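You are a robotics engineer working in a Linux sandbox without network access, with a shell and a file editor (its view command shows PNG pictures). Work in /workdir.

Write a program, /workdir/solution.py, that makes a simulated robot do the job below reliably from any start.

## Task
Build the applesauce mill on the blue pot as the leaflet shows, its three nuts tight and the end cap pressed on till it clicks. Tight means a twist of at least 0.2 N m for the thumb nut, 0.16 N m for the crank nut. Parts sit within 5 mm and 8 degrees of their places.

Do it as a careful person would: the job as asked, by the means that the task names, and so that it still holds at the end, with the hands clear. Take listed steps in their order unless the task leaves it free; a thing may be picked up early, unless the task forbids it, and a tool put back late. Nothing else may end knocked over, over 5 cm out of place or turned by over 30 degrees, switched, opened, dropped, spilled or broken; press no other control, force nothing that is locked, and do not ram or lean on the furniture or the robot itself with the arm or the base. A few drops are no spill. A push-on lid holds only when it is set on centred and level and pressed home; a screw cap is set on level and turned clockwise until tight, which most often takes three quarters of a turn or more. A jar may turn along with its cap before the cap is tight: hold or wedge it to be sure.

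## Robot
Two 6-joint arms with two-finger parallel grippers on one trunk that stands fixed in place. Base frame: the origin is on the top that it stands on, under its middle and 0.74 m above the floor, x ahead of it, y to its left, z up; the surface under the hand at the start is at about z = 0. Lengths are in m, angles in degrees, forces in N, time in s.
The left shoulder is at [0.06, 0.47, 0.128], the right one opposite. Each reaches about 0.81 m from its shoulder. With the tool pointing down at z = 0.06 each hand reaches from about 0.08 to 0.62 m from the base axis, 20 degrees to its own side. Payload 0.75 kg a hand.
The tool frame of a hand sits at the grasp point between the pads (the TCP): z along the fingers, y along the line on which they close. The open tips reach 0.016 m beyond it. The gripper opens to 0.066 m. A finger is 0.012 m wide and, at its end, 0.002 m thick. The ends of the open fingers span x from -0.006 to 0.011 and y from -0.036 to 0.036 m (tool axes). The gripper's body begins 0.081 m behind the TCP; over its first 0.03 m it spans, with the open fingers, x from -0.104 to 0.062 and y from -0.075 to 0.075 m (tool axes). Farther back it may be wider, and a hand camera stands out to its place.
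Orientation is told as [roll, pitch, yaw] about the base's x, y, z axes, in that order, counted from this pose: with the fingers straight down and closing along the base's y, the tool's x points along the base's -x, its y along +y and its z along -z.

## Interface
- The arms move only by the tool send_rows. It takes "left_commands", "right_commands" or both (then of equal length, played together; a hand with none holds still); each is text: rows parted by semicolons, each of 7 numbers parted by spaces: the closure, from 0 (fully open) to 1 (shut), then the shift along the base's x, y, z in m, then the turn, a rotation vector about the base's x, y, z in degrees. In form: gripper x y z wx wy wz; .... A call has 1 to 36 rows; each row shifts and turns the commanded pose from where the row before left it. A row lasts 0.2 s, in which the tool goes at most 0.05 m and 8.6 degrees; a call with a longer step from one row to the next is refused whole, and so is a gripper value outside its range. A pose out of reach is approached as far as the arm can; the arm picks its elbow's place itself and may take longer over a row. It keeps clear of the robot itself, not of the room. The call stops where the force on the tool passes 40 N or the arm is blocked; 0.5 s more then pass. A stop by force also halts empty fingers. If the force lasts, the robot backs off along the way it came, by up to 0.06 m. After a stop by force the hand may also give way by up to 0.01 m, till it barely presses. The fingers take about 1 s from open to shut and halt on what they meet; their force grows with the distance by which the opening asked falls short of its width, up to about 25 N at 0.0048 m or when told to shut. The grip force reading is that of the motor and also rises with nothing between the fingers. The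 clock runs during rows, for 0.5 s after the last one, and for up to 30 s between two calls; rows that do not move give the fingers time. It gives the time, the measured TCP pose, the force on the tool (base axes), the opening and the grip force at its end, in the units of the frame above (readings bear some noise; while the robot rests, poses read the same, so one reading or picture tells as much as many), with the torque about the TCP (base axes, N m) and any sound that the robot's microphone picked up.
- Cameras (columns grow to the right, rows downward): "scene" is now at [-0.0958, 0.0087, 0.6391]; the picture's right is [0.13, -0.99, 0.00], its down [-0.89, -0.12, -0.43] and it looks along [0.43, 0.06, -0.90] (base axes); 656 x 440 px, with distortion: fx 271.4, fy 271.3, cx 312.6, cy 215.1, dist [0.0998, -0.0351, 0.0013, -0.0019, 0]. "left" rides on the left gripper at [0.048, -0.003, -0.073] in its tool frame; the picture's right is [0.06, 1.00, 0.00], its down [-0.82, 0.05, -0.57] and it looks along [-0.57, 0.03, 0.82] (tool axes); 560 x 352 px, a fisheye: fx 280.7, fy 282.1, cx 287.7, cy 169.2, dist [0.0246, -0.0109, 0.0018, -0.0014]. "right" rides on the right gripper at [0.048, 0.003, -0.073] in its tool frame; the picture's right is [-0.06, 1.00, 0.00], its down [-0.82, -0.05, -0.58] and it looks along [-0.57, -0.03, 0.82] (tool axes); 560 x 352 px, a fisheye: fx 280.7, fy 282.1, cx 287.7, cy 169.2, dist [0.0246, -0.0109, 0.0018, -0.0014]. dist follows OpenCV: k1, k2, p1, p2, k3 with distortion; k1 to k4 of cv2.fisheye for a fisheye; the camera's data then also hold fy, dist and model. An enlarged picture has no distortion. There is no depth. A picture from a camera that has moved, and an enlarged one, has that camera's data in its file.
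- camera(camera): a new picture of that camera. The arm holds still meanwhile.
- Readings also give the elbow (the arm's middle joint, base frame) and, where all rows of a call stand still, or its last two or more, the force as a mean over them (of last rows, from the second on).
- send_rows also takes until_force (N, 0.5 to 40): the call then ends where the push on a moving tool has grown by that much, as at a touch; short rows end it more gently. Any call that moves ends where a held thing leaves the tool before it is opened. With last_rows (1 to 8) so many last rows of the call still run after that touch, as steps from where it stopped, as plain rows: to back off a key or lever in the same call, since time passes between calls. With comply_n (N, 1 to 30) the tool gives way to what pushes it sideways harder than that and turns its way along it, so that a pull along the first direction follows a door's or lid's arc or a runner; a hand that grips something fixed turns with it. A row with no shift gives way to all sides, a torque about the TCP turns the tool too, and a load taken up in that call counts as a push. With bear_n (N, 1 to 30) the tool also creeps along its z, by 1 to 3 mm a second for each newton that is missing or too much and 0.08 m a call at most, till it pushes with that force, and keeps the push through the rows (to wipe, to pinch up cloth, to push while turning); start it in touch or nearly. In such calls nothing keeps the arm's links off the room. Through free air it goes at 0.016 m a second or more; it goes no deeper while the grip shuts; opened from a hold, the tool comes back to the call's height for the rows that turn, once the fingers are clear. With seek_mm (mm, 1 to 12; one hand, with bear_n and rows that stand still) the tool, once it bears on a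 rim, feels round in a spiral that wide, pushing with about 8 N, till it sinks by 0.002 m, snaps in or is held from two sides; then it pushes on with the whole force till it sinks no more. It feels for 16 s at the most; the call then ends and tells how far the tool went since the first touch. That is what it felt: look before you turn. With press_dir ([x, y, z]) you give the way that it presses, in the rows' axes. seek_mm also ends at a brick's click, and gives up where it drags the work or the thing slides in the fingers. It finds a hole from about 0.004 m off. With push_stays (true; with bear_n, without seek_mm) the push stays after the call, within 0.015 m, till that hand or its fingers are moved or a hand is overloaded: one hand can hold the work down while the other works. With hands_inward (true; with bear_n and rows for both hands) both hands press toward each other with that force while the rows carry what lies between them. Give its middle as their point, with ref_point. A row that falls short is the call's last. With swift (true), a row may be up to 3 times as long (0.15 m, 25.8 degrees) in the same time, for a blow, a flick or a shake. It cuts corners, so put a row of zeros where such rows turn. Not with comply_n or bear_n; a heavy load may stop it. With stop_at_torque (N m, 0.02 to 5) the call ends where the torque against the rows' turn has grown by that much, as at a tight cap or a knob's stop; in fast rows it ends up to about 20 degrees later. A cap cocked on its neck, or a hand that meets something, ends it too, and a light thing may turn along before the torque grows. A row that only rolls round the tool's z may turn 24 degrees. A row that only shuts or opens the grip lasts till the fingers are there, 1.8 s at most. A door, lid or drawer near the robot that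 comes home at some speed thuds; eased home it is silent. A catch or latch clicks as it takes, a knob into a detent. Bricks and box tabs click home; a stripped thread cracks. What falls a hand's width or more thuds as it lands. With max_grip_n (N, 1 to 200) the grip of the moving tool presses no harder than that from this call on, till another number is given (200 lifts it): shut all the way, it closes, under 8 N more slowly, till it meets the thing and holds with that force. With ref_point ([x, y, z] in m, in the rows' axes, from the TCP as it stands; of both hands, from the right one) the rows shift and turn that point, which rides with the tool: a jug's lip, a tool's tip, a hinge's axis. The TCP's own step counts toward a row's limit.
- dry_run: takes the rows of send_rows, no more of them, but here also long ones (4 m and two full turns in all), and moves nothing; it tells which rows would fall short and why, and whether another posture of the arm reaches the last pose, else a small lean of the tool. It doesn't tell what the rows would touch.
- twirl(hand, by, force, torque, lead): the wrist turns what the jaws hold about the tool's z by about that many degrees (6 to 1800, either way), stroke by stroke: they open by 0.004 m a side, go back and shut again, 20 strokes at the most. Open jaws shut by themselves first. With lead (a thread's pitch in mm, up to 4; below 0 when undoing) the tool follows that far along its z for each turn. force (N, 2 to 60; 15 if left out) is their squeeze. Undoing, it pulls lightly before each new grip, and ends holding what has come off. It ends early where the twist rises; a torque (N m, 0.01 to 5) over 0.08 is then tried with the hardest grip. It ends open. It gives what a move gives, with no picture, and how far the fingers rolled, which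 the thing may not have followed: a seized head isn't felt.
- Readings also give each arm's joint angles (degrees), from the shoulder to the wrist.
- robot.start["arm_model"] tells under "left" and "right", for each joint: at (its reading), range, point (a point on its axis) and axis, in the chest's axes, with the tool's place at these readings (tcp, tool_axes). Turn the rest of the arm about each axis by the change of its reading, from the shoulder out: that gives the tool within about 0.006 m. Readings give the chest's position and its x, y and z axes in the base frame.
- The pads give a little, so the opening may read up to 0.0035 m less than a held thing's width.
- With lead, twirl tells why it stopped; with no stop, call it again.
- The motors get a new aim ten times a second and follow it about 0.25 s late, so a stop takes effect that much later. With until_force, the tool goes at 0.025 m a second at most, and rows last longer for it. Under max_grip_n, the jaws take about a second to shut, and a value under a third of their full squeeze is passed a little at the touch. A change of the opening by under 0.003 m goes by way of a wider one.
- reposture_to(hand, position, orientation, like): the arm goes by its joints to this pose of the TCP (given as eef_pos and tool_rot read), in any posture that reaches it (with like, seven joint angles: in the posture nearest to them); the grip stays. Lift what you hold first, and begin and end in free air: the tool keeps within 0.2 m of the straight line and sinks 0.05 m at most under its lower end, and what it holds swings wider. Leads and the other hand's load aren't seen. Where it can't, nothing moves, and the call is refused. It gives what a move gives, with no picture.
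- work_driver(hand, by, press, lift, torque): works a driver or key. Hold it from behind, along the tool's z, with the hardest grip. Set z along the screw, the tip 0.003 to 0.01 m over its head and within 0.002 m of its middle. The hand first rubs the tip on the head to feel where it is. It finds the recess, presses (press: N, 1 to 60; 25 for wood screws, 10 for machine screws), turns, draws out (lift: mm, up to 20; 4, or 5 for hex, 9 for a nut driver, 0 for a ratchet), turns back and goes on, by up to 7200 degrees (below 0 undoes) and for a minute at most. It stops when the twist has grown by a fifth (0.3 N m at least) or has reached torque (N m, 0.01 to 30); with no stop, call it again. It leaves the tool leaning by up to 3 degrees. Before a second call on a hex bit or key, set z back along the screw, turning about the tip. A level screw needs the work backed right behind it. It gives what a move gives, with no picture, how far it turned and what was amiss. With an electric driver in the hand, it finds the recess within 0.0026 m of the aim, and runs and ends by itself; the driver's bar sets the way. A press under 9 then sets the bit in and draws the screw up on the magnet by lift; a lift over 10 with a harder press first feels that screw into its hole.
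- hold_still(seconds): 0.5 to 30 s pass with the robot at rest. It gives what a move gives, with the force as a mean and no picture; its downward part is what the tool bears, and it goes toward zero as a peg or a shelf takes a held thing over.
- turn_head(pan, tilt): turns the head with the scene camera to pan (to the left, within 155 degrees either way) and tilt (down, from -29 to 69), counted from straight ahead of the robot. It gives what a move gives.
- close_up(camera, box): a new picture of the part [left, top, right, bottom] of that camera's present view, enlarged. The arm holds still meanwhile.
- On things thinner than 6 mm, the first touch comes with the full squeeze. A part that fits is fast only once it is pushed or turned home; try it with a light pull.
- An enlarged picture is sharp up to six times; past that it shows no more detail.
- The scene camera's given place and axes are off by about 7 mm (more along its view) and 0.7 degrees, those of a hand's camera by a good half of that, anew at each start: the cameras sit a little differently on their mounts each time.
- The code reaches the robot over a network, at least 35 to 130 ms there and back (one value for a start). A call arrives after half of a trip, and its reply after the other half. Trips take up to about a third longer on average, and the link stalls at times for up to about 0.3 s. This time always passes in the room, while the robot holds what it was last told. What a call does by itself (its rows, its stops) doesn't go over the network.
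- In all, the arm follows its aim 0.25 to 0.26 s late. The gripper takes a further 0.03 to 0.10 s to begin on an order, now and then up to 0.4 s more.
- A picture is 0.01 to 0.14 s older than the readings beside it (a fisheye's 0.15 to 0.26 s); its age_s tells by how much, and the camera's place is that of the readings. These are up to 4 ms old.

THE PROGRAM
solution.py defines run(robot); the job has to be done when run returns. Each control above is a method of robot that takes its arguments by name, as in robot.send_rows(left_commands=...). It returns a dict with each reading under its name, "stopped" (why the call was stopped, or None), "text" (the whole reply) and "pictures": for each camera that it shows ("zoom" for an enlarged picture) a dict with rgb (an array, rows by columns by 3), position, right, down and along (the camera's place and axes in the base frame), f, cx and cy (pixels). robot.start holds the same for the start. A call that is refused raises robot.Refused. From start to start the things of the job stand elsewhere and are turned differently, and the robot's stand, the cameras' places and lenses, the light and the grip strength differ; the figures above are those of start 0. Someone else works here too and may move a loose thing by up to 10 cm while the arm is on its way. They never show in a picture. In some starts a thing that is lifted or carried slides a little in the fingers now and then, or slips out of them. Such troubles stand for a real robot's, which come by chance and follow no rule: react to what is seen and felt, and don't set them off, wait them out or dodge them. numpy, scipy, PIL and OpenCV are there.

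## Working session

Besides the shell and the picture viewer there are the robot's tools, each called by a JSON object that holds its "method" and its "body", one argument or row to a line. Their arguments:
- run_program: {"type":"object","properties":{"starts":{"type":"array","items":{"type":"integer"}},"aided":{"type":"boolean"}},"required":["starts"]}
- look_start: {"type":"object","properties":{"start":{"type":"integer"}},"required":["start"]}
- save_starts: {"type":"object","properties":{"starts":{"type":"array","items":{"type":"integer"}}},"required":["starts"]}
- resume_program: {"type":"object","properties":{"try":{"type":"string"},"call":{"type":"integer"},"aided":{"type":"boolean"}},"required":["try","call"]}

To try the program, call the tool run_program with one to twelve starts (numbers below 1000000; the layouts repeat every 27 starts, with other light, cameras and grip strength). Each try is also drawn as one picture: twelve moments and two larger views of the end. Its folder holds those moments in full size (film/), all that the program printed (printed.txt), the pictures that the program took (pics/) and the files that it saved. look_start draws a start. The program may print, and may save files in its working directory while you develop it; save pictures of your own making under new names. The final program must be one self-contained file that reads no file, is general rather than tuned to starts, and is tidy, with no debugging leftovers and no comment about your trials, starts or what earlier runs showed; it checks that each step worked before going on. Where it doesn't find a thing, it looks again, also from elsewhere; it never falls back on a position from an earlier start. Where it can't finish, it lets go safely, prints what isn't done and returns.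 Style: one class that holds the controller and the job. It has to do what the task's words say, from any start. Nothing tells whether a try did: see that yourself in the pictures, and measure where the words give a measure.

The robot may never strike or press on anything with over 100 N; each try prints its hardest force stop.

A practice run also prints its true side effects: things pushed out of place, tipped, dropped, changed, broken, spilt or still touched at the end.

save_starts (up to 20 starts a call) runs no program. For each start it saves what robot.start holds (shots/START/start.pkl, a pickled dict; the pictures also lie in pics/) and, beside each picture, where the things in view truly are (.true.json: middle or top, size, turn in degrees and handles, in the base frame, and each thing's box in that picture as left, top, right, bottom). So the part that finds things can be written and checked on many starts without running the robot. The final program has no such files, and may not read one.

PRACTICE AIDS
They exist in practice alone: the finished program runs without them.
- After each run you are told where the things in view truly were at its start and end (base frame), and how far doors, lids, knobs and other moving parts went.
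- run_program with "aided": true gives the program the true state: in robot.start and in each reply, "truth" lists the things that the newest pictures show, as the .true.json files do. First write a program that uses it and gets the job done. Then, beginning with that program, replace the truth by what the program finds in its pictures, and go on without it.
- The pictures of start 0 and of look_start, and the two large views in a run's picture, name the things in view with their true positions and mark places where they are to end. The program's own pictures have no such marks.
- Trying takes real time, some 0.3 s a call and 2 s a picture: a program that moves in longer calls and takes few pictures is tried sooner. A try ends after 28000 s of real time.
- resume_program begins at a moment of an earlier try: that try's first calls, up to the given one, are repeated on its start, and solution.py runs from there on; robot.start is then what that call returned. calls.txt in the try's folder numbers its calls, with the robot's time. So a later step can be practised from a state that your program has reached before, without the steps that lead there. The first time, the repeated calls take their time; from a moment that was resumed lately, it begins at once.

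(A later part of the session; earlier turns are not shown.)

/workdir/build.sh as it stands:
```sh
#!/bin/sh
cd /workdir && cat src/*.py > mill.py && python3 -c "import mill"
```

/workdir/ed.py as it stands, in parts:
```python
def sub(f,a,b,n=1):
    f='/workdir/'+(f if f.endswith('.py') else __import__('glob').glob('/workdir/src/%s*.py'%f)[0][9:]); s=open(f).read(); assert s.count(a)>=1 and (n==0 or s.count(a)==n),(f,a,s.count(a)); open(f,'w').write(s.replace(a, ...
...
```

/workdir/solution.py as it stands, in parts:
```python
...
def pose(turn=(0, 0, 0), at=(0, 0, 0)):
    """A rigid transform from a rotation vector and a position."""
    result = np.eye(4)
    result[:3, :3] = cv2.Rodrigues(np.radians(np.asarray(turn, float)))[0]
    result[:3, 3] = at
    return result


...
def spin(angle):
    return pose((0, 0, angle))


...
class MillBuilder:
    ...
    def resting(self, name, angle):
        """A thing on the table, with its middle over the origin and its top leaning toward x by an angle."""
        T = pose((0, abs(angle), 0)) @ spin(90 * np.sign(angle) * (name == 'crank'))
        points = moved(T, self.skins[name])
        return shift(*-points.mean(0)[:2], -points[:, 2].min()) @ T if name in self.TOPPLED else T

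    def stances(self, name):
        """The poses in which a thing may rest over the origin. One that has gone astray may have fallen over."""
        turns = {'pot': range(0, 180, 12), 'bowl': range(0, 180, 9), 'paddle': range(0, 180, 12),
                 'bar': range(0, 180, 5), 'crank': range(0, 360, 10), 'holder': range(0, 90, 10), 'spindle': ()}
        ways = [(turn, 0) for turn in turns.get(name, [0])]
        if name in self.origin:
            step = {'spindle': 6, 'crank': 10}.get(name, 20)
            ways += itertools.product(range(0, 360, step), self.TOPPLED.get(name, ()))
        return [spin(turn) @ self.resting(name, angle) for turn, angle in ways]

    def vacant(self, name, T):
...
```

```bash
cd /workdir; sed -n 1,400p src/60_job.py
```

```text
    # ---- Handling ----

    def travel(self, hand, goal):
        self.droop[hand] *= 0.5
        self.follow(hand, self.route(hand, goal), rest=4)

    def park(self, hand):
        side = np.sign(self.shoulder[hand][1])
        goal = self.tool_at(self.shoulder[hand] + (0.2, 0.12 * side, 0.13), 31 * side)
        if norm(step_between(self.where(hand), goal)[:3]) > 0.05:
            self.travel(hand, goal)
            self.reset_aim(hand)

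    def park_both(self):
        for hand in self.HANDS:
            self.park(hand)

    def other(self, hand):
        return self.HANDS[hand == 'left']

    def use(self, hand):
        self.park(self.other(hand))

    def open_to(self, hand, opening):
        self.closure[hand] = max(0.0, 1 - opening / self.WIDEST)

    def learn_mount(self, hand):
        """The fingers show how the camera sits on the hand."""
        camera, corners = hand + ' camera', list(itertools.product((-0.03, 0.03), (-0.05, 0.05), (0, 0.02)))
        picture, fits = self.take(camera, moved(self.where(hand), corners)), []
        for offset in itertools.product((0, -0.008, 0.008), repeat=3):
            self.add_frame(camera, hand, self.given_mount[hand] @ shift(*offset), spread(5, 0.4))
            found = self.fit(picture, hand, self.where(hand, camera), self.doubt(hand, camera))
            fits.append((found, self.local[camera]))
        found, self.local[camera] = max(fits, key=lambda fit: fit[0]['quality'] if fit[0] else 0)
        if not found or found['quality'] < 0.85 - 0.04 * self.setbacks:
            raise Mishap(f'the {hand} camera does not show the fingers plainly')
        self.learn(hand, camera, found['information'], found['pull'])

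    def settle(self, hand, goal, tolerance, tries=3, free=True):
        for _ in range(tries):
            if norm(step_between(self.where(hand), goal)[:3] * (1, 1, 0.7)) < tolerance:
                break
            self.follow(hand, self.line(self.where(hand), goal, 0.01), free, rest=1)

    def near(self, name, distance):
        """The thing and the things round it, the large ones first."""
        names = [n for n in self.things() if n in ('pot', 'holder', *self.PARTS)
                 and norm((self.where(n) - self.where(name))[:2, 3]) < distance]
        return sorted(names, key=lambda n: -len(self.skins[n]))

    def drawn_up(self, hand, tool, height):
        """The tool drawn up by a height, within the plane between its fingers."""
        way = (0, 0, 1) - tool[2, 1] * tool[:3, 1]
        return self.raised(hand, shift(*way[:2] * height / way[2]) @ tool, tool[2, 3] + height)

    def headroom(self, name, grasp):
        """How far the open fingers have to rise from a grasp to be clear of the part."""
        points = (self.skins[name] - moved(grasp, self.PAD)) @ self.where(name)[:3, :3].T
        return points[norm(points[:, :2], axis=1) < 0.02, 2].max(initial=0) + 0.012

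    def withdraw(self, hand):
        """Draws the hand up till its fingers and its load are clear of all that is under them."""
        tool = self.where(hand)
        points = moved(tool, np.vstack([self.load(hand), self.skin(self.shape(hand)[:6], 0.006)]))
        rise = (np.maximum(self.relief()[2][self.cells(points)], 0) - points[:, 2]).max() + 0.015
        if rise > 0:
            self.follow(hand, self.line(tool, self.drawn_up(hand, tool, rise), 0.007))

    def pick(self, hand, name, grasp):
        clear = self.headroom(name, grasp)

        def over(height):
            return self.drawn_up(hand, self.where(name) @ grasp, height)

        def check(*view):
            if not self.look(hand + ' camera', name, *view)[name]:
                self.lose(name)
                raise Mishap(f'the {name} is not where it was')

        self.use(hand)
        self.open_to(hand, self.WIDEST)
        self.travel(hand, self.raised(hand, over(clear + 0.01) @ shift(z=-0.05)))
        self.loosen(self.chain(name)[-1], 0.03 * self.leeway(self.chain(name)[-1]))
        check(0.04, self.near(name, 0.12))
        self.open_to(hand, self.gap(name))
        self.follow(hand, self.line(self.where(hand), over(clear + 0.003), 0.015), rest=3)
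        check()
        self.settle(hand, over(clear - 0.003), 0.003, 2)
        self.settle(hand, over(0.002), 0.001, 1)
        self.settle(hand, over(0), 0.001, 2, free=False)
        self.closure[hand] = 1.0
        self.relax(hand)
        self.origin[name], self.grasp[name] = self.where(name), grasp
        self.attach(name, hand)
        turn = 2 if self.PARTS[name].period else 0
        self.loosen(name, spread((0.7, 1.5, 0.7), (2, 2, turn)), grasp @ shift(*self.PAD))
        tool = self.where(hand)
        self.follow(hand, self.line(tool, self.raised(hand, tool, tool[2, 3] + 0.028), 0.007), rest=3)
        if self.empty(hand) or not self.look(hand + ' camera', name)[name]:
            raise Mishap(f'the {name} is not in the fingers')
        self.leave_base(hand)
        self.withdraw(hand)

    def leave_base(self, hand):
        """Draws a wide load away from the arm's own base, which it would brush as it rises."""
        tool = self.where(hand)
        outward = (moved(tool, self.load(hand)) - self.shoulder[hand])[:, :2]
        lack = 0.135 - norm(outward, axis=1).min()
        if lack > 0.01:
            self.follow(hand, self.line(tool, shift(*lack * unit(outward.mean(0)), lack / 3) @ tool, 0.01))

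    def empty(self, hand):
        return self.opening[hand] < 0.0008

    def release(self, hand, name, parent):
        rise = self.headroom(name, self.where(hand, name)) + 0.02
        self.relax(hand)
        self.open_to(hand, self.gap(name))
        self.attach(name, parent)
        self.send(hand, [], rest=1)
        self.follow(hand, self.line(self.where(hand), self.drawn_up(hand, self.where(hand), rise), 0.01), rest=3)

    def mill(self):
        return [name for name in ('pot', *self.PARTS) if name in self.local and 'pot' in self.chain(name)]

    def unsettle(self):
        """Work on the mill shifts its parts within their play."""
        self.loosen('pot', spread((1, 1, 0), (0, 0, 0.2)))
        for name in self.mill()[1:]:
            part, T = self.PARTS[name], self.local[name]
            play = dict(collar=1, bowl=0.8, sieve=0.7, spring=1.2, grip=0.5).get(name, 0.3)
            turn = dict(bowl=2, spindle=5, paddle=2.5, bar=0.3, crank=2.5).get(name, 0.1)
            tilt = dict(spindle=1.2, paddle=1.5, washer=2, bush=1, crank=2, grip=1, cap=2).get(name, 0.2)
            kept = np.array([name in ('collar', 'bowl', 'sieve')] * 2 + [name in (*self.TORQUES, 'cap')])
            heading = bearing(T[:, 0])
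            heading -= wrapped(heading, 180) * (name == 'bar')
            rest = pose((0, 0, heading), np.where(kept, T[:3, 3], np.multiply(part.seat, MM)))
            if name == 'spindle' and 'bush' not in self.mill():
                rest[:3, :3] = T[:3, :3]
            elif name == 'crank':
                # The crank hangs down toward its pin till its nut draws it straight.
                rest = rest @ pose((0, np.interp(self.thread['crank nut'], (0, 2), (2.7, 9.5)), 0))
            self.add_frame(name, part.base, rest, spread((play, play, 1 if kept[2] else 0.4), (tilt, tilt, turn)))
        if 'bush' in self.mill():
            # The bush holds the spindle in the bar's hole.
            information = np.diag([1, 1, 0, 0, 0, 0]) / (0.5 * MM) ** 2
            self.learn('bush', 'bar', information, information @ untwist(self.where('bar', 'bush')))

    def carrying(self, hand, name, height):
        """The tool's pose that puts the held part at a height in mm over its seat."""
        return self.where('seat') @ shift(z=height * MM) @ self.where(hand, name)

    def offset(self, name):
        """Where the part is, counted from its seat: three lengths in mm and three angles."""
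        return step_between(np.eye(4), self.where(name, 'seat')) / (MM, MM, MM, 1, 1, 1)

    def landmarks(self):
        """The parts of the mill whose edges are plain enough to steer by, the plainest first."""
        names = set(self.mill()) - ({'collar', 'sieve', 'spring'} if 'paddle' in self.mill() else set())
        return sorted(names, key=lambda n: (n != 'bar', n == 'pot', -len(self.skins[n])))

    def watch(self, hand, name, margin):
        if self.parent[name] == hand:
            self.loosen(name, self.leeway(name) * 0.003)
        landmarks = [n for n in self.landmarks() if n != 'pot' or 'bar' not in self.mill()]
        return self.look(hand + ' camera', name, margin, landmarks)

    def view_share(self, hand, tool, points):
        """The share of these points that the hand's camera would see from a pose, past the fingers and their load."""
        camera, points = hand + ' camera', moved(self.where(hand) @ inv(tool), points)
        pixels = self.project(self.lens[camera], moved(inv(self.where(camera)), points))
        others = [name for name in (*self.HANDS, *self.things()) if hand not in self.chain(name)]
        return (self.inside(self.lens[camera], pixels) & self.in_sight(points, camera, others)).mean()

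    def vantage(self, hand, name, height, thrift):
        """The pose near the one over the seat in which the part hides least of what it is to go on."""
        part, relief, load = self.PARTS[name], self.relief()[[2, 2, 2, 3, 4]], self.load(hand)
        points = self.skins[part.base]
        nearby = norm((points - np.multiply(part.seat, MM))[:, :2], axis=1) < 0.1
        points = points[nearby & (points[:, 2] > points[:, 2].max() - 0.012)]
        points = moved(self.where(part.base), self.random.choice(points, 150)) + self.random.normal(0, 0.002, (150, 3))
        over, views = self.carrying(hand, name, height), []
        for distance, a in [(0, 0), *itertools.product((0.012, 0.022, 0.04, 0.06), range(0, 360, 45))]:
            tool = self.raised(hand, shift(*spin(a + bearing(over[:, 1]))[:2, 0] * distance) @ over)
            views.append((self.view_share(hand, tool, points) - thrift * distance
                          - 0.004 * self.strain(hand, tool, self.opening[hand], 0, relief, load), tool))
        return max(views, key=lambda view: view[0])[1]

    def sight(self, hand, name):
        """Holds the part near its place and looks at both."""
        entry = self.PARTS[name].entry
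        self.travel(hand, self.vantage(hand, name, entry + 30, 4))
        self.unsettle()
        views = [self.watch(hand, name, 0.08)]
        self.follow(hand, self.line(self.where(hand), self.vantage(hand, name, entry + 16, 12), 0.01))
        views += [self.look('scene camera', name, 0.04, self.landmarks()), self.watch(hand, name, 0.045)]
        for thing in (name, self.landmarks()[0], *({self.PARTS[name].base} - {'spindle', 'bowl'})):
            if self.empty(hand) or not any(view[thing] for view in views):
                raise Mishap(f'the {thing} is not where it should be')

    def line_up(self, hand, name, height):
        """Brings the part exactly over its seat, just above a height."""
        room = self.joint_room(self.posture(hand, self.as_read(hand, self.carrying(hand, name, height + 4))))
        if room[2] < -13 or room[3:].min() < -2:
            raise Mishap(f'the hand cannot reach the seat as it holds the {name}')
        for above in (10, 7, 5, 3.5, 2.5, 2, 2):
            self.follow(hand, self.line(self.where(hand), self.carrying(hand, name, height + above), 0.008), rest=1)
            offset = self.offset(name)
            if above < 6 and norm(offset[:2]) + abs(offset[5]) * (name == 'bar') < 0.6:
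                break

    def sink(self, hand, name, end):
        """Lowers the part toward a height over its seat, till it is there or sinks no more."""
        for stride in itertools.chain((5, 7), itertools.repeat(9)):
            height = self.offset(name)[2]
            goal = max(height - stride, end - 3)
            self.follow(hand, self.line(self.where(hand), self.carrying(hand, name, goal), 0.0046), False, rest=1)
            now = self.offset(name)[2]
            if now < end + 0.7 or (now > height - 1.5 and stride > 5) or self.clicked:
                return

    def stir(self, hand, name):
        """Rubs the part round on the rim that it has caught on, till it sinks into the hole. Tells whether it did."""
        height = self.offset(name)[2]
        tool = self.carrying(hand, name, height - 3.5)
        for radius in (0.8, 1.3, 1.9, 2.6):
            self.follow(hand, [shift(*spin(a)[:2, 0] * radius * MM) @ tool for a in range(0, 360, 30)], False, rest=0)
            if self.offset(name)[2] < height - 1.5:
                return True
        return False

    def press(self):
        """Presses the held cap down on the pin, no harder than it takes to hear it click."""
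        start, down = self.where('left'), -self.where('crank')[:3, 2]
        for depth in range(3, 16 + 2 * self.setbacks, 2):
            if not self.clicked and step_between(start, self.where('left'))[2] > -0.006:
                self.follow('left', [shift(*down * depth * MM) @ start], False, rest=1)

    def insert(self, hand, name, height, end):
        """Lowers the held part from a height over its seat. Where it catches, it is lifted and tried a little aside."""
        entry = self.PARTS[name].entry
        for attempt in range(12):
            if attempt % 3 == 0 and height > entry - 3:
                self.sight(hand, name)
            seat, size = self.local['seat'], np.sqrt(attempt // 2 * (1 + self.setbacks))
            turn = size * (-1) ** attempt * {'bar': 0.3, 'paddle': 3.5, 'crank': 3.5}.get(name, 0)
            self.local['seat'] = seat @ spin(137 * attempt) @ shift(0.6 * size * MM) @ spin(turn - 137 * attempt)
            self.line_up(hand, name, height)
            self.sink(hand, name, end)
            self.local['seat'] = seat
            if name == 'bush' and end + 3.5 < self.offset(name)[2] < 12 and self.stir(hand, name):
                self.sink(hand, name, end)
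            if name == 'cap' and self.offset(name)[2] < 4.5:
                self.press()
            self.unsettle()
            if self.clicked:
                return
            if not (self.watch(hand, name, 0.04)[name] or self.watch(hand, name, 0.03)[name]):
                raise Mishap(f'the {name} has shifted in the fingers')
            *aside, height = self.offset(name)[:3]
            if name == 'cap' or norm(aside) > (3 + attempt / 3 if name in self.TORQUES else 8) or height < end - 8:
                height = max(height, entry)
            elif height < end + min(3.5, (entry + attempt) / 3):
                return
            if lean(self.grasp[name] @ self.local[name]) > (15 if name in self.TORQUES else 25):
                raise Mishap(f'the {name} has tipped in the fingers')
            lift = shift(z=(height + 8 - self.offset(name)[2]) * MM)
            self.follow(hand, self.line(self.where(hand), lift @ self.where(hand), 0.004), False, rest=1)
        raise Mishap(f'the {name} does not go onto its seat')

    def seats(self, name):
        """The poses on its base that a part may take."""
        part = self.PARTS[name]
        seat = shift(*np.multiply(part.seat, MM))
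        if name == 'bowl':
            seat = seat @ spin(self.outward('pot') + 90 - self.heading('collar'))
        elif name == 'crank':
            seat = seat @ spin(90 * round((self.heading('paddle') - self.heading('spindle')) / 90))
        step = 15 if not part.period or name == 'spindle' else 90 if name == 'paddle' else 180
        return [seat @ spin(a) for a in range(0, 360, step)]

    def heading(self, name):
        return bearing(self.where(name)[:, 0])

    def outward(self, name):
        """The bearing of a thing from the left shoulder."""
        return bearing(self.where(name)[:3, 3] - self.shoulder['left'])

    def relay_spot(self, name):
        """A free place on the table that both hands reach, and the part's turn there."""
        heights, best = self.relief(but=[name])[0], []
        free, tall, known = (cv2.distanceTransform(mask.astype(np.uint8), cv2.DIST_L2, 5) * self.CELL
                             for mask in (heights < 0, heights < 0.06, self.unknown == 0))
        for x, y, a in itertools.product(np.arange(0.08, 0.45, 0.015), np.arange(-0.2, 0.2, 0.015),
                                         range(0, self.PARTS[name].period or 1, 30)):
            place = pose((0, 0, a), (x, y, 0))
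            cells = self.cells(moved(place, self.skins[name][::9]))
            reach = {hand: norm((place[:3, 3] - self.shoulder[hand])[:2]) for hand in self.HANDS}
            if free[cells].min() > 0.012:
                room = min(free[cells].min(), known[cells].min() + 0.01, 0.04)
                room += 0.3 * min(tall[self.cells(place[None, :3, 3])][0], 0.1)
                stretch = max(0, reach['left'] - 0.55) + 0.3 * max(0, reach['right'] - 0.55)
                best.append((room - stretch, len(best), place))
        return [place for _, _, place in sorted(best, reverse=True)]

    def set_down(self, hand, name, place):
        self.travel(hand, shift(z=0.025) @ place @ self.where(hand, name))
        self.look(hand + ' camera', name)
        for z in (0.006, -0.003):
            goal = shift(z=z) @ place @ self.where(hand, name)
            self.follow(hand, self.line(self.where(hand), goal, 0.005), z > 0, rest=1)
        self.release(hand, name, None)
        place = stepped(place, step_between(place, self.where(name)) * (1, 1, 0, 0, 0, 1))
        self.add_frame(name, None, place, self.level(name, (2, 2, 0.2), (0.3, 0.3, 2)))

    def put_back(self, hand, name):
        """Sets a part down where the hand can, as upright as it can, and leaves it to be found afresh."""
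        def strain(place):
            return self.strain(hand, place @ self.where(hand, name), self.gap(name), 0.03, relief)

        places, relief, period = [self.origin[name]], self.relief(), self.PARTS[name].period
        if name != 'spindle':
            places = [place for place in places if place[2, 3] < 0.03 and self.vacant(name, place)]
            places += self.relay_spot(name)[:60:4]
            places = [place @ spin(a) for place in places for a in range(0, 360, period or 30)]
        for angle in (0, 8, -8, 16, -16, 24, -24, 36, -36):
            leaning = pose(angle * self.where(hand, name)[:3, 1])
            leaning[2, 3] = -moved(leaning, self.skins[name])[:, 2].min()
            place = min((place @ leaning for place in places), key=strain)
            if strain(place) < np.inf:
                self.set_down(hand, name, place)
                self.park(hand)
                self.origin[name] = place
                return self.forget(name)
        raise Mishap(f'there is no place to set the {name} down')

    def relay(self, name, ends=None):
        """Puts a part down in the table's middle, where the left hand can take it on to one of the ends."""
        part, moves = self.PARTS[name], [(np.inf, None, None, None)]
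        tilts, rise = np.add(self.TILTS, 5 * (self.setbacks % 3)), (part.entry + 12) * MM
        for place in self.relay_spot(name)[:40:4] if name != 'spindle' else ():
            places = [place @ spin(a) for a in range(0, 360, part.period or 15)]
            onward = self.best_move('left', name, [place], ends or places, rise, self.tilts(name)[:2])[0]
            moves += [(move[0] + onward, *move[1:]) for move in
                      (self.best_move(hand, name, [self.where(name)], places, 0.03, tilts) for hand in self.HANDS)]
        cost, hand, grasp, place = min(moves, key=lambda move: move[0])
        if cost < np.inf:
            self.pick(hand, name, grasp)
            self.set_down(hand, name, place)

    def stand_up(self, name):
        """Sets a part that has fallen over upright, or else lays it down so that the next move can do that."""
        tilts, spots = (47, -42, 60, 75, -75, 90, -90, 105, -105, 120, -120, 135, -135), self.relay_spot(name)[:48:6]
        for angle in (0, *self.TOPPLED.get(name, ()))[name == 'spindle':]:
            stance, turns = self.resting(name, angle), (0, 20, -20) if angle else range(0, 360, 20)
            places = [pose((0, 0, turn + bearing(self.shoulder['left'] - spot[:3, 3])), spot[:3, 3]) @ stance
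                      for spot in spots for turn in turns]
            cost, hand, grasp, place = min((self.best_move(hand, name, [self.where(name)], places, 0.03, tilts)
                                            for hand in self.HANDS), key=lambda move: move[0])
            if cost < np.inf:
                self.pick(hand, name, grasp)
                return self.set_down(hand, name, place)
        raise Mishap(f'no hand can set the {name} upright')

    def make_room(self):
        """Sets those parts aside that the finished mill would keep the hands from."""
        for name in [name for name in self.near('pot', 0.25) if name in list(self.PARTS)[2:]]:
            self.add_frame('finished mill', 'pot', np.eye(4), spread(0, 0))
            relief = self.relief(but=[name, 'bowl'])
            self.forget('finished mill')
            picks = [self.options(hand, name, [self.where(name)], 0.03, self.TILTS, relief) for hand in self.HANDS]
            if min(cost for cost, _, _ in itertools.chain(*picks)) > 18:
                self.relay(name)

    def tilts(self, name):
        """The tilts with which a part may be fitted: a nut is held upright, ready to be turned."""
        return self.TILTS[:1 if name in self.TORQUES else None]

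    def fetch(self, name):
        """Gets the part into the hand that is to fit it, if need be by way of the table's middle. Gives that hand."""
        part = self.PARTS[name]
        hands, rise = self.HANDS if name in ('collar', 'bowl', 'spindle') else ['left'], (part.entry + 12) * MM
        if self.parent[name] in self.HANDS:
            hand, relief = self.parent[name], self.relief()
            seat = min(self.seats(name), key=lambda seat: self.strain(
                hand, self.where(part.base) @ seat @ self.where(hand, name), self.gap(name), rise, relief))
            self.add_frame('seat', part.base, seat, spread(0, 0))
            return hand
        relayed = False
        for moves_left in range(4, -1, -1):
            ends = [self.where(part.base) @ seat for seat in self.seats(name)]
            moves = [self.best_move(hand, name, [self.where(name)], ends, rise, self.tilts(name)) for hand in hands]
            cost, hand, grasp, end = min(moves, key=lambda move: move[0])
            easy = cost < np.inf and (len(hands) == 2 or (lean(grasp) > 160 and cost < 60))
            if easy or relayed or not moves_left:
                break
            if self.toppled(name):
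                self.stand_up(name)
```

```bash
cd /workdir; sed -n 401,700p src/60_job.py; cat dev.py; cat full.py
```

```text
            else:
                self.relay(name, ends)
                relayed = True
        if cost == np.inf:
            raise Mishap(f'no hand can bring the {name} to the mill')
        self.add_frame('seat', part.base, inv(self.where(part.base)) @ end, spread(0, 0))
        self.pick(hand, name, grasp)
        return hand

    def add_part(self, name):
        for thing in ('pot', name):
            if thing not in self.local:
                self.locate(thing)
        if name in self.mill():
            return self.inspect(name, again=True)
        hand, height = self.fetch(name), self.PARTS[name].entry
        self.clicked = False
        if name in ('washer', 'bush'):
            # Once they are on the spindle, these parts draw it to the middle, where the bar's hole is.
            self.insert(hand, name, height, 13)
            self.attach('seat', 'bar' if name == 'bush' else 'bowl')
            seat, height = spin(bearing(self.local['seat'][:, 0])) @ shift(z=self.local['seat'][2, 3]), 10
            self.add_frame('seat', self.parent['seat'], seat, spread(0, 0))
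        self.insert(hand, name, height, self.THREAD if name in self.TORQUES else 2 * (name == 'bush'))
        self.release(hand, name, self.PARTS[name].base)
        self.unsettle()
        self.loosen(name, spread(1, 1.5))
        self.inspect(name, self.watch(hand, name, 0.04)[name])

    def inspect(self, name, seen=False, again=False):
        """Makes sure that a part which has been let go sits in its place."""
        proud = name in (*self.TORQUES, 'cap')
        if not (seen and proud):
            self.park_both()
            seen = self.look('scene camera', name, 0.05, self.landmarks())[name] is not False or seen
        if not seen:
            if again:
                self.lose(name)
            raise Mishap(f'the {name} is not on the mill')
        x, y, z = self.local[name][:3, 3] / MM - self.PARTS[name].seat
        if np.hypot(x, y) > (4 if name == 'collar' else 7) or not -8 < z < (13 if proud else 6.5):
            self.attach(name, None)
            raise Mishap(f'the {name} does not sit right')
        self.unsettle()

    # ---- Turning things about their axes, with the left hand upright ----

    def grip_on_axis(self, name, pads, roll):
        """Grips a part of the mill at a height in mm, with the last joint at an angle and the arm relaxed."""
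        def over(height):
            point = moved(self.where(name), (0, 0, (pads + height) * MM))
            return self.tool_at(point, self.outward(name) - roll) @ shift(self.PAD[0])

        self.open_to('left', self.gap(name) + 0.002)
        if norm(step_between(self.where('left'), over(0))[:2]) > 0.01:
            self.travel('left', self.raised('left', over(40)))
        else:
            self.roll('left', self.posture('left', self.as_read('left', over(0)))[5] - self.aim['left'][5], 23)
        if step_between(over(0), self.where('left'))[2] > 0.012:
            self.watch('left', name, 0.04)
            self.settle('left', over(18), 0.002)
            self.settle('left', over(6), 0.002)
        self.unsettle()
        if not self.watch('left', name, 0.03)[name]:
            raise Mishap(f'the {name} is not between the fingers')
        self.settle('left', over(0), 0.001)
        self.closure['left'] = 1.0
        self.relax('left')
        if self.empty('left'):
            raise Mishap(f'the fingers miss the {name}')

    def let_go(self, name, rise=0.0):
        self.relax('left')
        self.open_to('left', self.gap(name) + 0.002)
        self.send('left', [], rest=1)
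        if rise:
            self.follow('left', self.line(self.where('left'), self.drawn_up('left', self.where('left'), rise), 0.01))

    def revolve(self, name, heading, tolerance):
        """Turns the bar with the bowl, or the crank by its nut, to a heading."""
        def lack():
            """A loose nut would come off if it were turned far anticlockwise, so it goes the long way round."""
            angle = wrapped(heading - self.heading(name))
            return angle - 360 * (self.thread.get(handle, 0) > 0 and angle > tolerance + 5)

        handle, base = 'crank nut' if name == 'crank' else name, self.PARTS[name].base
        for _ in range(5):
            angle = lack()
            if abs(angle) < tolerance + self.setbacks:
                return
            self.use('left')
            roll = np.clip(angle / 2 + wrapped(self.outward(name) - self.heading(name) - angle / 2, 180), -160, 160)
            self.grip_on_axis(handle, self.PARTS[handle].pads[0] + 1, roll)
            angle = roll - np.clip(roll - lack(), -160, 160)
            self.roll('left', -angle, 5)
            self.local[base] = self.local[base] @ spin(angle)
            self.let_go(handle, 0.04)
            self.unsettle()
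            self.watch('left', name, 0.04)
        raise Mishap(f'the {name} does not turn')

    def align(self, name):
        """Turns the bar, or the crank, into line with the pot's handles, as the leaflet draws them."""
        if name == 'bar':
            self.park_both()
            self.unsettle()
            self.look('scene camera', 'pot', 0.03, self.landmarks())
            near, line, tolerance = self.heading('bar'), self.heading('pot') + self.BOWL_DRAG, 2.5
        else:
            near, line, tolerance = self.outward('bar') + 180, self.heading('bar'), 4.5
        self.revolve(name, near + wrapped(line - near, 180), tolerance)

    def pin_hold(self):
        """How the right hand stops the crank: nearly level, under the left hand, with the pin between its fingers."""
        return self.tool_at((0.054, 0, 0.03), 180, 80)

    def hold_crank(self):
        relief, axis = self.relief(but=['crank']), shift(*self.where('crank')[:3, 3])

        def strain(heading):
            tools = [axis @ spin(heading) @ self.pin_hold() @ shift(z=-back) for back in (0, 0.06)]
            return sum(min(self.strain('right', tool, 0.03, 0.04, relief), 500) for tool in tools)

        self.revolve('crank', min(range(0, 360, 5), key=strain), 7)
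        self.use('right')
        self.open_to('right', 0.05)
        self.travel('right', shift(z=0.015) @ self.where('crank') @ self.pin_hold() @ shift(z=-0.05))
        for back in (0.025, 0):
            self.watch('right', 'crank', 0.05)
            self.settle('right', self.where('crank') @ self.pin_hold() @ shift(z=-back), 0.002)
        self.open_to('right', 0.011)
        self.send('right', [], rest=1)

    def free_crank(self):
        self.use('right')
        self.open_to('right', 0.04)
        self.send('right', [], rest=1)
        self.follow('right', self.line(self.where('right'), self.where('right') @ shift(z=-0.06), 0.01))

    def screw_down(self, name):
        """Runs a nut down in long strokes, then turns it step by step till it is tight, and keeps hold of it.

        It aims well above the torque that is asked for, and gives up some of that margin if the fingers keep slipping.
        """
        part, goal, idle = self.PARTS[name], self.TORQUES[name] + self.SPARE_TORQUES[name], [0.05]
        for _ in range(14):
            self.grip_on_axis(name, 9 - 0.4 * self.thread[name], -150)
            height = min(self.thread[name], self.local[name][2, 3] / MM - part.seat[2] + 1.2)
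            turned, torque = np.clip(360 * (height - 0.6), 0, 300), 0
            self.thread[name] = max(height - 300 / 360, 0)
            if turned:
                idle.append(self.roll('left', turned, 18))
            while turned < 300 and self.opening['left'] > (part.width - 2.5) * MM:
                step = np.clip(60 * (goal - torque), 2.5, 15)
                turned, torque = turned + step, self.roll('left', step, 8) - np.median(idle)
                if torque > goal:
                    torque = np.mean([self.roll('left', 0, 1) for _ in range(2)]) - np.median(idle)
                    if torque > goal:
                        self.thread[name] = 0
                        return
                    goal = max(goal - 0.01, self.TORQUES[name] + 0.04)
            self.let_go(name)
        raise Mishap(f'the {name} does not get tight')

    def tighten(self, name):
        if name == 'crank nut':
            self.hold_crank()
        self.screw_down(name)
        if name == 'crank nut':
            self.roll('left', -self.CRANK_PLAY, 5)
        self.let_go(name, 0.04)
        self.unsettle()
        self.watch('left', name, 0.05)
        if name == 'crank nut':
            self.free_crank()

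    def secure_cap(self):
        """Presses the cap once more if it has sprung off its catch."""
        if self.setbacks and not self.clicked:
            self.add_part('cap')
        if not self.clicked:
            self.grip_on_axis('cap', 7, wrapped(self.outward('cap') - self.heading('crank'), 180))
            self.press()
            self.let_go('cap', 0.04)
            self.unsettle()
            self.watch('left', 'cap', 0.06)
        if not self.clicked:
            raise Mishap('the cap does not click')

    # ---- The job ----

    def recover(self, for_good=False):
        """After a mishap: gets the hands clear, looks at everything afresh, and puts back what is still held."""
        self.note(self.robot.hold_still(seconds=1))
        for hand in self.HANDS:
            if self.held(hand) and self.empty(hand):
                self.lose(self.held(hand)[0])
            self.droop[hand][:] = 0
            self.aim[hand] = self.aim[hand] - self.lead(hand)
            if not self.held(hand):
                self.open_to(hand, self.opening[hand] + 0.012)
                self.send(hand, [])
            self.reset_aim(hand)
            self.withdraw(hand)
            self.park(hand)
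        if 'scene camera' in self.local:
            self.review()
        if len(self.mill()) > 1:
            self.unsettle()
            top = self.mill()[:3][-1]
            shifts = [shift(x, y) for x, y in itertools.product(np.arange(-0.1, 0.11, 0.04), repeat=2)]
            picture = self.take('scene camera', self.around(top, 0.1))
            self.refind(picture, top, 'pot', shifts, spread((15, 15, 0), (0, 0, 5)))
            self.look('scene camera', top, 0.04, self.landmarks())
        for hand in self.HANDS:
            for name in self.held(hand):
                if for_good or name not in ('collar', 'spindle') or self.setbacks > 2:
                    self.put_back(hand, name)

    def persist(self, step, *arguments):
        """Does a step, and after a mishap does it over. Tells whether it got done."""
        self.bumps = []
        for self.setbacks in range(6):
            try:
                if self.setbacks:
                    self.recover()
                step(*arguments)
                return True
            except Exception as problem:
                self.report(problem)
        return False

    @staticmethod
    def report(problem):
        print(f'Setback: {problem}.')

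    def steps(self):
        """The job's steps, each as a description, a method and its arguments."""
        yield 'find the parts', self.survey
        for name in self.PARTS:
            yield f'fit the {name}', self.add_part, name
            if name == 'collar':
                yield 'make room round the pot', self.make_room
            if name in self.TORQUES:
                yield f'tighten the {name}', self.tighten, name
            if name == 'second thumb nut':
                yield "line the bar up with the pot's handles", self.align, 'bar'
            if name == 'crank nut':
                yield 'line the crank up with the bar', self.align, 'crank'
        yield 'press the cap on', self.secure_cap
        yield 'leave the crank in line with the bar', self.align, 'crank'

    def build(self):
        steps, undone = list(self.steps()), []
        while steps:
            description, step, *arguments = steps.pop(0)
            if not self.persist(step, *arguments):
                undone.append(description)
                self.persist(self.recover, True)
                if step not in (self.align, self.make_room):
                    undone, steps = undone + [later[0] for later in steps], []
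        for hand in self.HANDS:
            self.persist(self.park, hand)
        print('Not done: ' + '; '.join(undone) + '.' if undone else 'The mill is built.')


def run(robot):
    MillBuilder(robot).build()
import sys,pickle,time,os; sys.path.insert(0,'/workdir')
from mill import *
np.set_printoptions(precision=2,suppress=True,linewidth=200)
NAMES={'enamel pot':'pot','pot collar':'collar','mill bowl':'bowl','sieve disc':'sieve','spindle':'spindle','spindle holder':'holder','sweep paddle':'paddle','spring':'spring','thrust washer':'washer','bridge bar':'bar','bearing bush':'bush','crank':'crank','wooden grip':'grip','thumb nut':'first thumb nut','crank nut':'crank nut','end cap':'cap'}
def truth_poses(truth):
    out={}
    for t in truth:
        n=NAMES.get(t['name'])
        if not n: continue
        if n in out: n='second thumb nut'
        T=shift(*t['centre'][:2],t['foot_top_z'][0])@spin(t['yaw'])
        out[n]=T@shift(-.0301) if n=='crank' else T
    return out
def overlay(m,pic,founds,label=''):
    im=cv2.cvtColor(np.clip(pic['rgb']*min(3,235/np.percentile(pic['rgb'],99)),0,255).astype(np.uint8),cv2.COLOR_RGB2BGR)
    for i,(n,f) in enumerate(founds):
        if f is None: continue
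        for p,s in zip(f['pixels'],f['support']):
            cv2.circle(im,(int(round(p[0]*8)),int(round(p[1]*8))),6,(0,255,0) if s>.4 else (255,0,255),-1,cv2.LINE_AA,3)
        t='%s q%.2f s%.1f'%(n,f['quality'],f['surprise'])
        cv2.putText(im,t,(4,34+16*i),0,.5,(0,0,0),3); cv2.putText(im,t,(4,34+16*i),0,.5,(0,255,255),1)
    cv2.putText(im,label,(4,16),0,.5,(0,0,0),3); cv2.putText(im,label,(4,16),0,.5,(255,255,255),1)
    return im

class Counted:
    def __init__(self,robot,owner,n=0): self._r=robot; self._o=owner; self.n=n; self.start=robot.start; self.Refused=robot.Refused; self.truth={}; self.seen={}; self.t=0; self.wall={}
    def __getattr__(self,k):
        f=getattr(self._r,k)
        def g(**kw):
            t=time.time(); r=f(**kw); self.n+=1; self.wall[k]=self.wall.get(k,0)+time.time()-t
            if r.get('truth'): self.truth=r['truth']
            for t in self.truth:
                o=self.seen.get((t['name'],0,0,0)); n=NAMES.get(t['name'])
                if o and n and norm(np.subtract(o['centre'],t['centre']))>.006 and max(t['foot_top_z'][0],o['foot_top_z'][0])<.002 and self._o.parent.get(n) not in('left','right'): self._o.log('MOVED',n,o['centre'],t['centre'],t['tilt'])
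                self.seen[t['name'],*np.round(t['centre'],2)*('thumb' in t['name'])]=t
            self.t=r.get('time_s',self.t)
            if k not in('camera','close_up','dry_run'):
                extra=[l for l in r['text'].split('\n') if l and not l.startswith(('left_','right_','time_s','chest','head pan','truth','left joints allow','right joints allow','stops so far'))]
                extra=[l for l in extra if not l.startswith(('Done','All '))or len(l)>40]
                if r['stopped'] or extra: self._o.log('   TEXT',k,r['stopped'],extra)
            return r
        return g
class Dev(MillBuilder):
    def __init__(self,robot,state=None):
        self.f=open('log.txt','w',buffering=1); self.pic=None; os.makedirs('ov',exist_ok=True); os.makedirs('st',exist_ok=True); self.t0=time.time(); self.watching=None; self.ctx={}
        if state:
            st=pickle.load(open('/workdir/runs/'+state,'rb'))
            class R: start=pickle.load(open('/workdir/shots/0/start.pkl','rb'))
            super().__init__(R); self.robot=Counted(robot,self,st.pop('n')); self.__dict__.update(st)
        else: super().__init__(Counted(robot,self))
    def log(self,*a): print('%d %.0f'%(self.robot.n,self.robot.t),*a,file=self.f)
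    def state(self,but=()): return dict({k:v for k,v in self.__dict__.items() if k not in ('f','pic','fs','robot','skins','body','finger','t0','random',*but)},n=self.robot.n)
    def save(self,tag,**ctx):
        self.ctx=ctx; pickle.dump(self.state(),open('st/%s.pkl'%tag.replace(' ','_'),'wb')); self.log('SAVE',tag,'wall %.0f'%(time.time()-self.t0))
    def flush(self):
        if self.pic is not None:
            cv2.imwrite('ov/%04d.jpg'%self.pic['n'],overlay(self,self.pic,self.fs,'%d %s'%(self.pic['n'],self.pic['camera'])))
            self.log(' PIC',self.pic['n'],self.pic['camera'][:5],'; '.join('%s q%.2f s%.1f n%d'%(n,f['quality'],f['surprise'],len(f['pixels'])) for n,f in self.fs if f))
        self.pic=None
    def take(self,camera,points=None):
        self.flush(); self.pic=super().take(camera,points); self.fs=[]
        if self.pic:
            self.pic['n']=self.robot.n
            pickle.dump(dict(self.state(('lens','unknown')),pic={k:(cv2.imencode('.jpg',v,[1,97])[1] if k=='rgb' else v) for k,v in self.pic.items() if k!='smooth'}),open('st/p%04d.pkl'%self.robot.n,'wb'))
        return self.pic
    def fit(self,*a,**k):
        f=super().fit(*a,**k); self.tried=getattr(self,'tried',[])[-3:]+[f]; return f
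    def learn(self,name,within,information,pull):
        self.used=next((f for f in getattr(self,'tried',[]) if f and f['information'] is information),None); super().learn(name,within,information,pull)
    def measure(self,pic,name,*a,**k):
        self.tried=[]; self.used=None; r=super().measure(pic,name,*a,**k); f=self.used or (self.tried or [None])[0]
        self.fs.append((name+('' if r else '!')+('*' if self.used and f is not self.tried[0] else ''),f)); self.tried=[]; self.used=None; return r
    def look(self,*a,**k):
        r=super().look(*a,**k); self.flush(); self.off(); return r
    def off(self,*a):
        if self.watching: self.log('    off',self.offset(self.watching),*a)
    def follow(self,hand,tools,*a,**k):
        pre=(self.aim[hand].copy(),self.posture(hand,self.read[hand]),[self.posture(hand,self.as_read(hand,t)) for t in tools],self.droop[hand].copy())
        r=super().follow(hand,tools,*a,**k)
        pickle.dump((self.robot.n,hand,*pre,self.aim[hand].copy(),self.posture(hand,self.read[hand]),(a or [k.get('free',True)])[0],self.held(hand),r[hand+'_ft_force'],r[hand+'_ft_torque']),open('moves.pkl','ab'))
        if tools: self.log('  mv',hand[0],len(tools),'err',(step_between(tools[-1],self.where(hand))[:3]*1e3).round(1),'lead',self.lead(hand).round(1),'F',r[hand+'_ft_force'],'op',r[hand+'_opening'],*(['off',self.offset(self.watching).round(1)] if self.watching else []))
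        return r
    def show_truth(self,names):
        for t in self.robot.truth:
            n=NAMES.get(t['name'])
            if n in names or (n and 'thumb' in n and 'second thumb nut' in names): self.log('TRUE',n,t['centre'],'yaw',t['yaw'],'tilt',t['tilt'],t['foot_top_z'],'| est',(self.where(n)[:3,3]*1e3).round(1),'yaw %.1f tilt %.1f'%(bearing(self.where(n)[:,0]),lean(self.where(n))))
    def pick(self,hand,name,grasp):
        self.log('PICK',name,hand,'tilt %.0f'%(180-lean(grasp))); super().pick(hand,name,grasp)
        self.log('HELD',name,step_between(inv(grasp),self.where(name,hand))*[1e3,1e3,1e3,1,1,1],self.opening[hand])
    def insert(self,hand,name,*a):
        if self.watching!=name: self.save('held '+name,hand=hand,name=name)
        self.watching=name; return super().insert(hand,name,*a)
    def roll(self,hand,angle,pace):
        t=super().roll(hand,angle,pace); self.log('  roll %.0f to %.0f T %.2f'%(angle,self.aim[hand][5],t),'lead',self.lead(hand).round(1),self.opening[hand],self.rel()); return t
    def rel(self):
        n=getattr(self,'nut',None)
        if not n: return ''
        Y={t['name']:t for t in self.robot.truth}; c=[t for t in self.robot.truth if t['name']==n.replace('first ','').replace('second ','')]
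        b=Y.get('spindle' if n=='crank nut' else 'mill bowl')
        if not (c and b): return ''
        t=min(c,key=lambda t:norm(self.where(n)[:2,3]-t['centre'][:2])); a=t['yaw']-b['yaw']; a0=self.nut0.setdefault(n,a)
        return 'rel %d base %d'%((a0-a)%360,b['yaw'])+(' play %d tilt %d'%(wrapped(Y['crank']['yaw']-b['yaw'],90),Y['crank']['tilt']) if n=='crank nut' else '')
    def tighten(self,name):
        self.save('tighten '+name); self.nut=name; self.nut0=getattr(self,'nut0',{}); super().tighten(name); self.log('DONE tight',name); self.show_truth(self.mill())
    def revolve(self,name,heading,tol):
        self.save('revolve '+name); self.log('REVOLVE',name,round(self.heading(name)),round(heading)); super().revolve(name,heading,tol)
    def line_up(self,*a):
        self.log('LINE',a[1],round(a[2],1)); return super().line_up(*a)
    def add_part(self,name):
        self.save('before '+name); super().add_part(name)
    def inspect(self,name,*a,**k):
        try: super().inspect(name,*a,**k)
        finally: self.watching=None
        self.show_truth(self.mill())
    def review(self):
        b={n:self.where(n) for n in self.things()}; t=time.time(); super().review(); self.flush()
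        self.log('REVIEW','%.0fs'%(time.time()-t),[(n,((self.where(n)-T)[:2,3]*1e3).round()) for n,T in b.items() if norm((self.where(n)-T)[:2,3])>.004])
    def stir(self,*a):
        r=super().stir(*a); self.log('STIR',r); return r
    def survey(self):
        super().survey(); self.check_survey()
    def report(self,problem):
        import traceback; self.flush(); self.watching=None; self.log('MISHAP',repr(problem)); self.save('mishap %d'%self.robot.n); traceback.print_exc(file=self.f)
        self.mishaps=getattr(self,'mishaps',0)+1
        if self.mishaps>9: raise SystemExit
    def secure_cap(self):
        self.save('press'); super().secure_cap(); self.log('DONE click'); self.show_truth(self.mill())
    def refind(self,picture,name,frame,*a,**k):
        b=self.local[frame]; t=time.time(); super().refind(picture,name,frame,*a,**k)
        if time.time()-t>.7 or b is not self.local[frame]: self.log('REFIND',name,(untwist(inv(b)@self.local[frame])*[1e3,1e3,1e3,57,57,57])[[0,1,5]].round(),'%.1fs'%(time.time()-t))
    def claim(self,camera,name,guess):
        self.tried=[]; r=super().claim(camera,name,guess); f=max(filter(None,self.tried[-2 if name=='crank' else -1:]),key=lambda f:f['quality'],default=None)
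        self.log('CLAIM',name,guess[:2,3],r,f and 'q%.2f c%.2f'%(f['quality'],self.miscolour(self.pic,name,f['pose'])))
        self.fs.append((name+('' if r else '!'),f)); self.flush(); return r
    def check_survey(self):
        TP=truth_poses(list(self.robot.seen.values())); bad=[]
        for n,T in TP.items():
            if n not in self.local: bad.append(n+' MISSING'); continue
            e=min(norm((self.where(n)-X)[:2,3]) for k,X in TP.items() if k[-9:]==n[-9:]); p=self.PARTS[n].period if n in self.PARTS else 180*(n=='pot')
            a=abs(wrapped(bearing(T[:,0])-bearing(self.where(n)[:,0]),p)) if p else 0
            if e>.02 or a>8: bad.append('%s %.0fmm %.0fdeg'%(n,e*1e3,a))
        self.log('SURVEY',bad,[self.where(n)[:2,3] if n in self.local else None for n in self.SOUGHT[:2]],'wall %.0f'%(time.time()-self.t0))
        r=self.relief()[0]; im=np.dstack([np.clip(r*800+80,0,255)*(r>=0)]*3); im[...,2]+=self.unknown*3000; cv2.imwrite('map.png',im.clip(0,255).astype(np.uint8)[300:70:-1,430:70:-1])
    def aided_start(self):
        import json
        for h in self.HANDS: self.learn_mount(h)
        for h in self.HANDS: self.park(h)
        self.note(self.robot.turn_head(pan=4,tilt=57)); p=self.take('scene camera')
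        self.add_frame('scene camera',None,self.given_pose(p),spread((6,6,10),.7))
        TP=truth_poses(self.robot.truth); TP['holder']=TP['spindle']@shift(z=-.005)
        from t_plan import LF
        S=int(os.getcwd().split('start')[-1].split('_')[0])
        for n,T in TP.items(): self.add_frame(n,None,T,spread((4,4,.2),(.3,.3,3 if n not in self.PARTS or self.PARTS[n].period else .1)))
        self.add_frame('leaflet',None,shift(*LF[S%27]),spread((15,15,1),(.5,1,1)))
        for n in ('pot','collar','bowl','bar','leaflet'): self.look('scene camera',n,.03,self.near(n,.15))

def load(run,tag,cls=MillBuilder,_base={}):
    import glob
    st=pickle.load(open(glob.glob('/workdir/runs/%s*/st/%s.pkl'%(run,tag if isinstance(tag,str) else 'p%04d'%tag))[0],'rb'))
    if not _base:
        class R: start=pickle.load(open('/workdir/shots/0/start.pkl','rb'))
        _base.update(MillBuilder(R).__dict__)
    m=cls.__new__(cls); m.__dict__.update(_base); m.__dict__.update(st)
    if 'pic' in st:
        m.pic['rgb']=cv2.imdecode(m.pic['rgb'],1); m.pic['smooth']=cv2.GaussianBlur(m.pic['rgb'].astype(np.float32),(0,0),.8)
    return m
import sys; sys.path.insert(0,'/workdir')
from dev import *
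def run(robot):
    Dev(robot).build()
```

```bash
cd /workdir
cp drop2.py drop.py; rm drop2.py; cat ed.py; find /workdir -type f | wc -l; du -sh runs shots v pics; cat sm.py lg.sh lo.sh ov.py
python3 - <<'E'
from ed import *
sub('50',"""        return [spin(turn) @ self.resting(name, angle) for turn, angle in ways]
""","""        on_holder = [pose((0, 0, turn), (0, 0, 0.02)) for turn in turns[name]] if name == 'spindle' else []
        return [spin(turn) @ self.resting(name, angle) for turn, angle in ways] + on_holder
""")
sub('50',"""                 'bar': range(0, 180, 5), 'crank': range(0, 360, 10), 'holder': range(0, 90, 10), 'spindle': ()}
""","""                 'bar': range(0, 180, 5), 'crank': range(0, 360, 10), 'holder': range(0, 90, 10),
                 'spindle': range(0, 90, 15)}
""")
E
./build.sh
```

```text
def sub(f,a,b,n=1):
    f='/workdir/'+(f if f.endswith('.py') else __import__('glob').glob('/workdir/src/%s*.py'%f)[0][9:]); s=open(f).read(); assert s.count(a)>=1 and (n==0 or s.count(a)==n),(f,a,s.count(a)); open(f,'w').write(s.replace(a,b))
def method(f,name,new):
    """replace (or with new='' delete) a method"""
    import re,glob
    f=glob.glob('/workdir/src/%s*.py'%f)[0]; s=open(f).read()
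    m=re.search(r'(    @staticmethod\n)?    def %s\(.*?(?=\n    (def |@|# ----)|\Z)'%name,s,re.S); assert m,name
    open(f,'w').write(s[:m.start()]+(new.strip('\n')+'\n' if new else '')+s[m.end()+(0 if new else 1):])
533
22M	runs
117M	shots
1.2M	v
4.0K	pics
import sys,glob,re
for d in sorted(glob.glob('/workdir/runs/%s*'%sys.argv[1])):
    out=[];last=None;cnt=0
    for l in open(d+'/log.txt'):
        w=l.split(None,3)
        if not l[0].isdigit() or len(w)<4: continue
        k,r=w[2],w[3].strip().replace('first thumb nut','tn1').replace('second thumb nut','tn2')
        if k=='LINE':
            n,h=r.rsplit(' ',1)
            if last==n: cnt+=1
            else: last,cnt,first=n,1,w[0]
            if cnt>1+(n in('washer','bush')):
                t='%s %s x%d@%s'%(first,n,cnt,h)
                if out and out[-1].startswith(first+' '+n+' x'): out[-1]=t
                else: out.append(t)
        elif k=='SURVEY' and (not r.startswith('[]') or w[0]!='35'): out.append(w[0]+' SURVEY '+r.split('[array')[0].split('[None')[0])
        elif k in('MISHAP','MOVED','STIR') or k=='REVIEW' and '[]' not in r: out.append(w[0]+' '+k[:3]+' '+r.replace('RuntimeError','')[:90])
        elif k=='TEXT' and 'left the tool' not in r: out.append(w[0]+' '+re.sub(r'send_rows None|hand out of reach, approached as far as the arm can','',r)[:110])
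    print(d.split('/')[-1],'; '.join(out))
#!/bin/sh
# lg.sh RUN from to [width]
awk -v a=$2 -v b=$3 '$1>=a && $1<=b' /workdir/runs/$1*/log.txt | grep -v 'None \["[a-z]* joints allow' | sed 's/  */ /g;s/\[ /[/g;s/\. / /g;s/first thumb nut/tn1/g;s/second thumb nut/tn2/g' | cut -c1-${4:-230}
#!/bin/sh
# lo.sh RUN from to: compact log
/workdir/lg.sh $1 $2 $3 400 | sed -E 's/lead \[[^]]*\] F \[[^],]*, [^],]*, ([^]]*)\]/F\1/; s/ n[0-9]+//g; s/^([0-9]+) [0-9]+ /\1 /; s/PIC [0-9]+ //; s/ q0\./ ./g' | grep -vE "TRUE" | cut -c1-${4:-150}
import sys,glob
from mont import mont
d=glob.glob('runs/%s*'%sys.argv[1])[0]; fs=sorted(glob.glob(d+'/ov/*.jpg')); sel=[]
for a in sys.argv[2].split(','):
    lo,hi=(a.split('-')*2)[:2]; sel+=[f for f in fs if int(lo)<=int(f[-8:-4])<=int(hi)]
n=len(sel); cols=int(sys.argv[3]) if len(sys.argv)>3 else min(n,3) if n<=6 else 4 if n<=12 else 6
mont(sel,cols,'v/a.jpg',min(1,1700/656/cols),['']*n)
```

```bash
cd /workdir; cp drop.py solution.py
```

```text
(no output)
```

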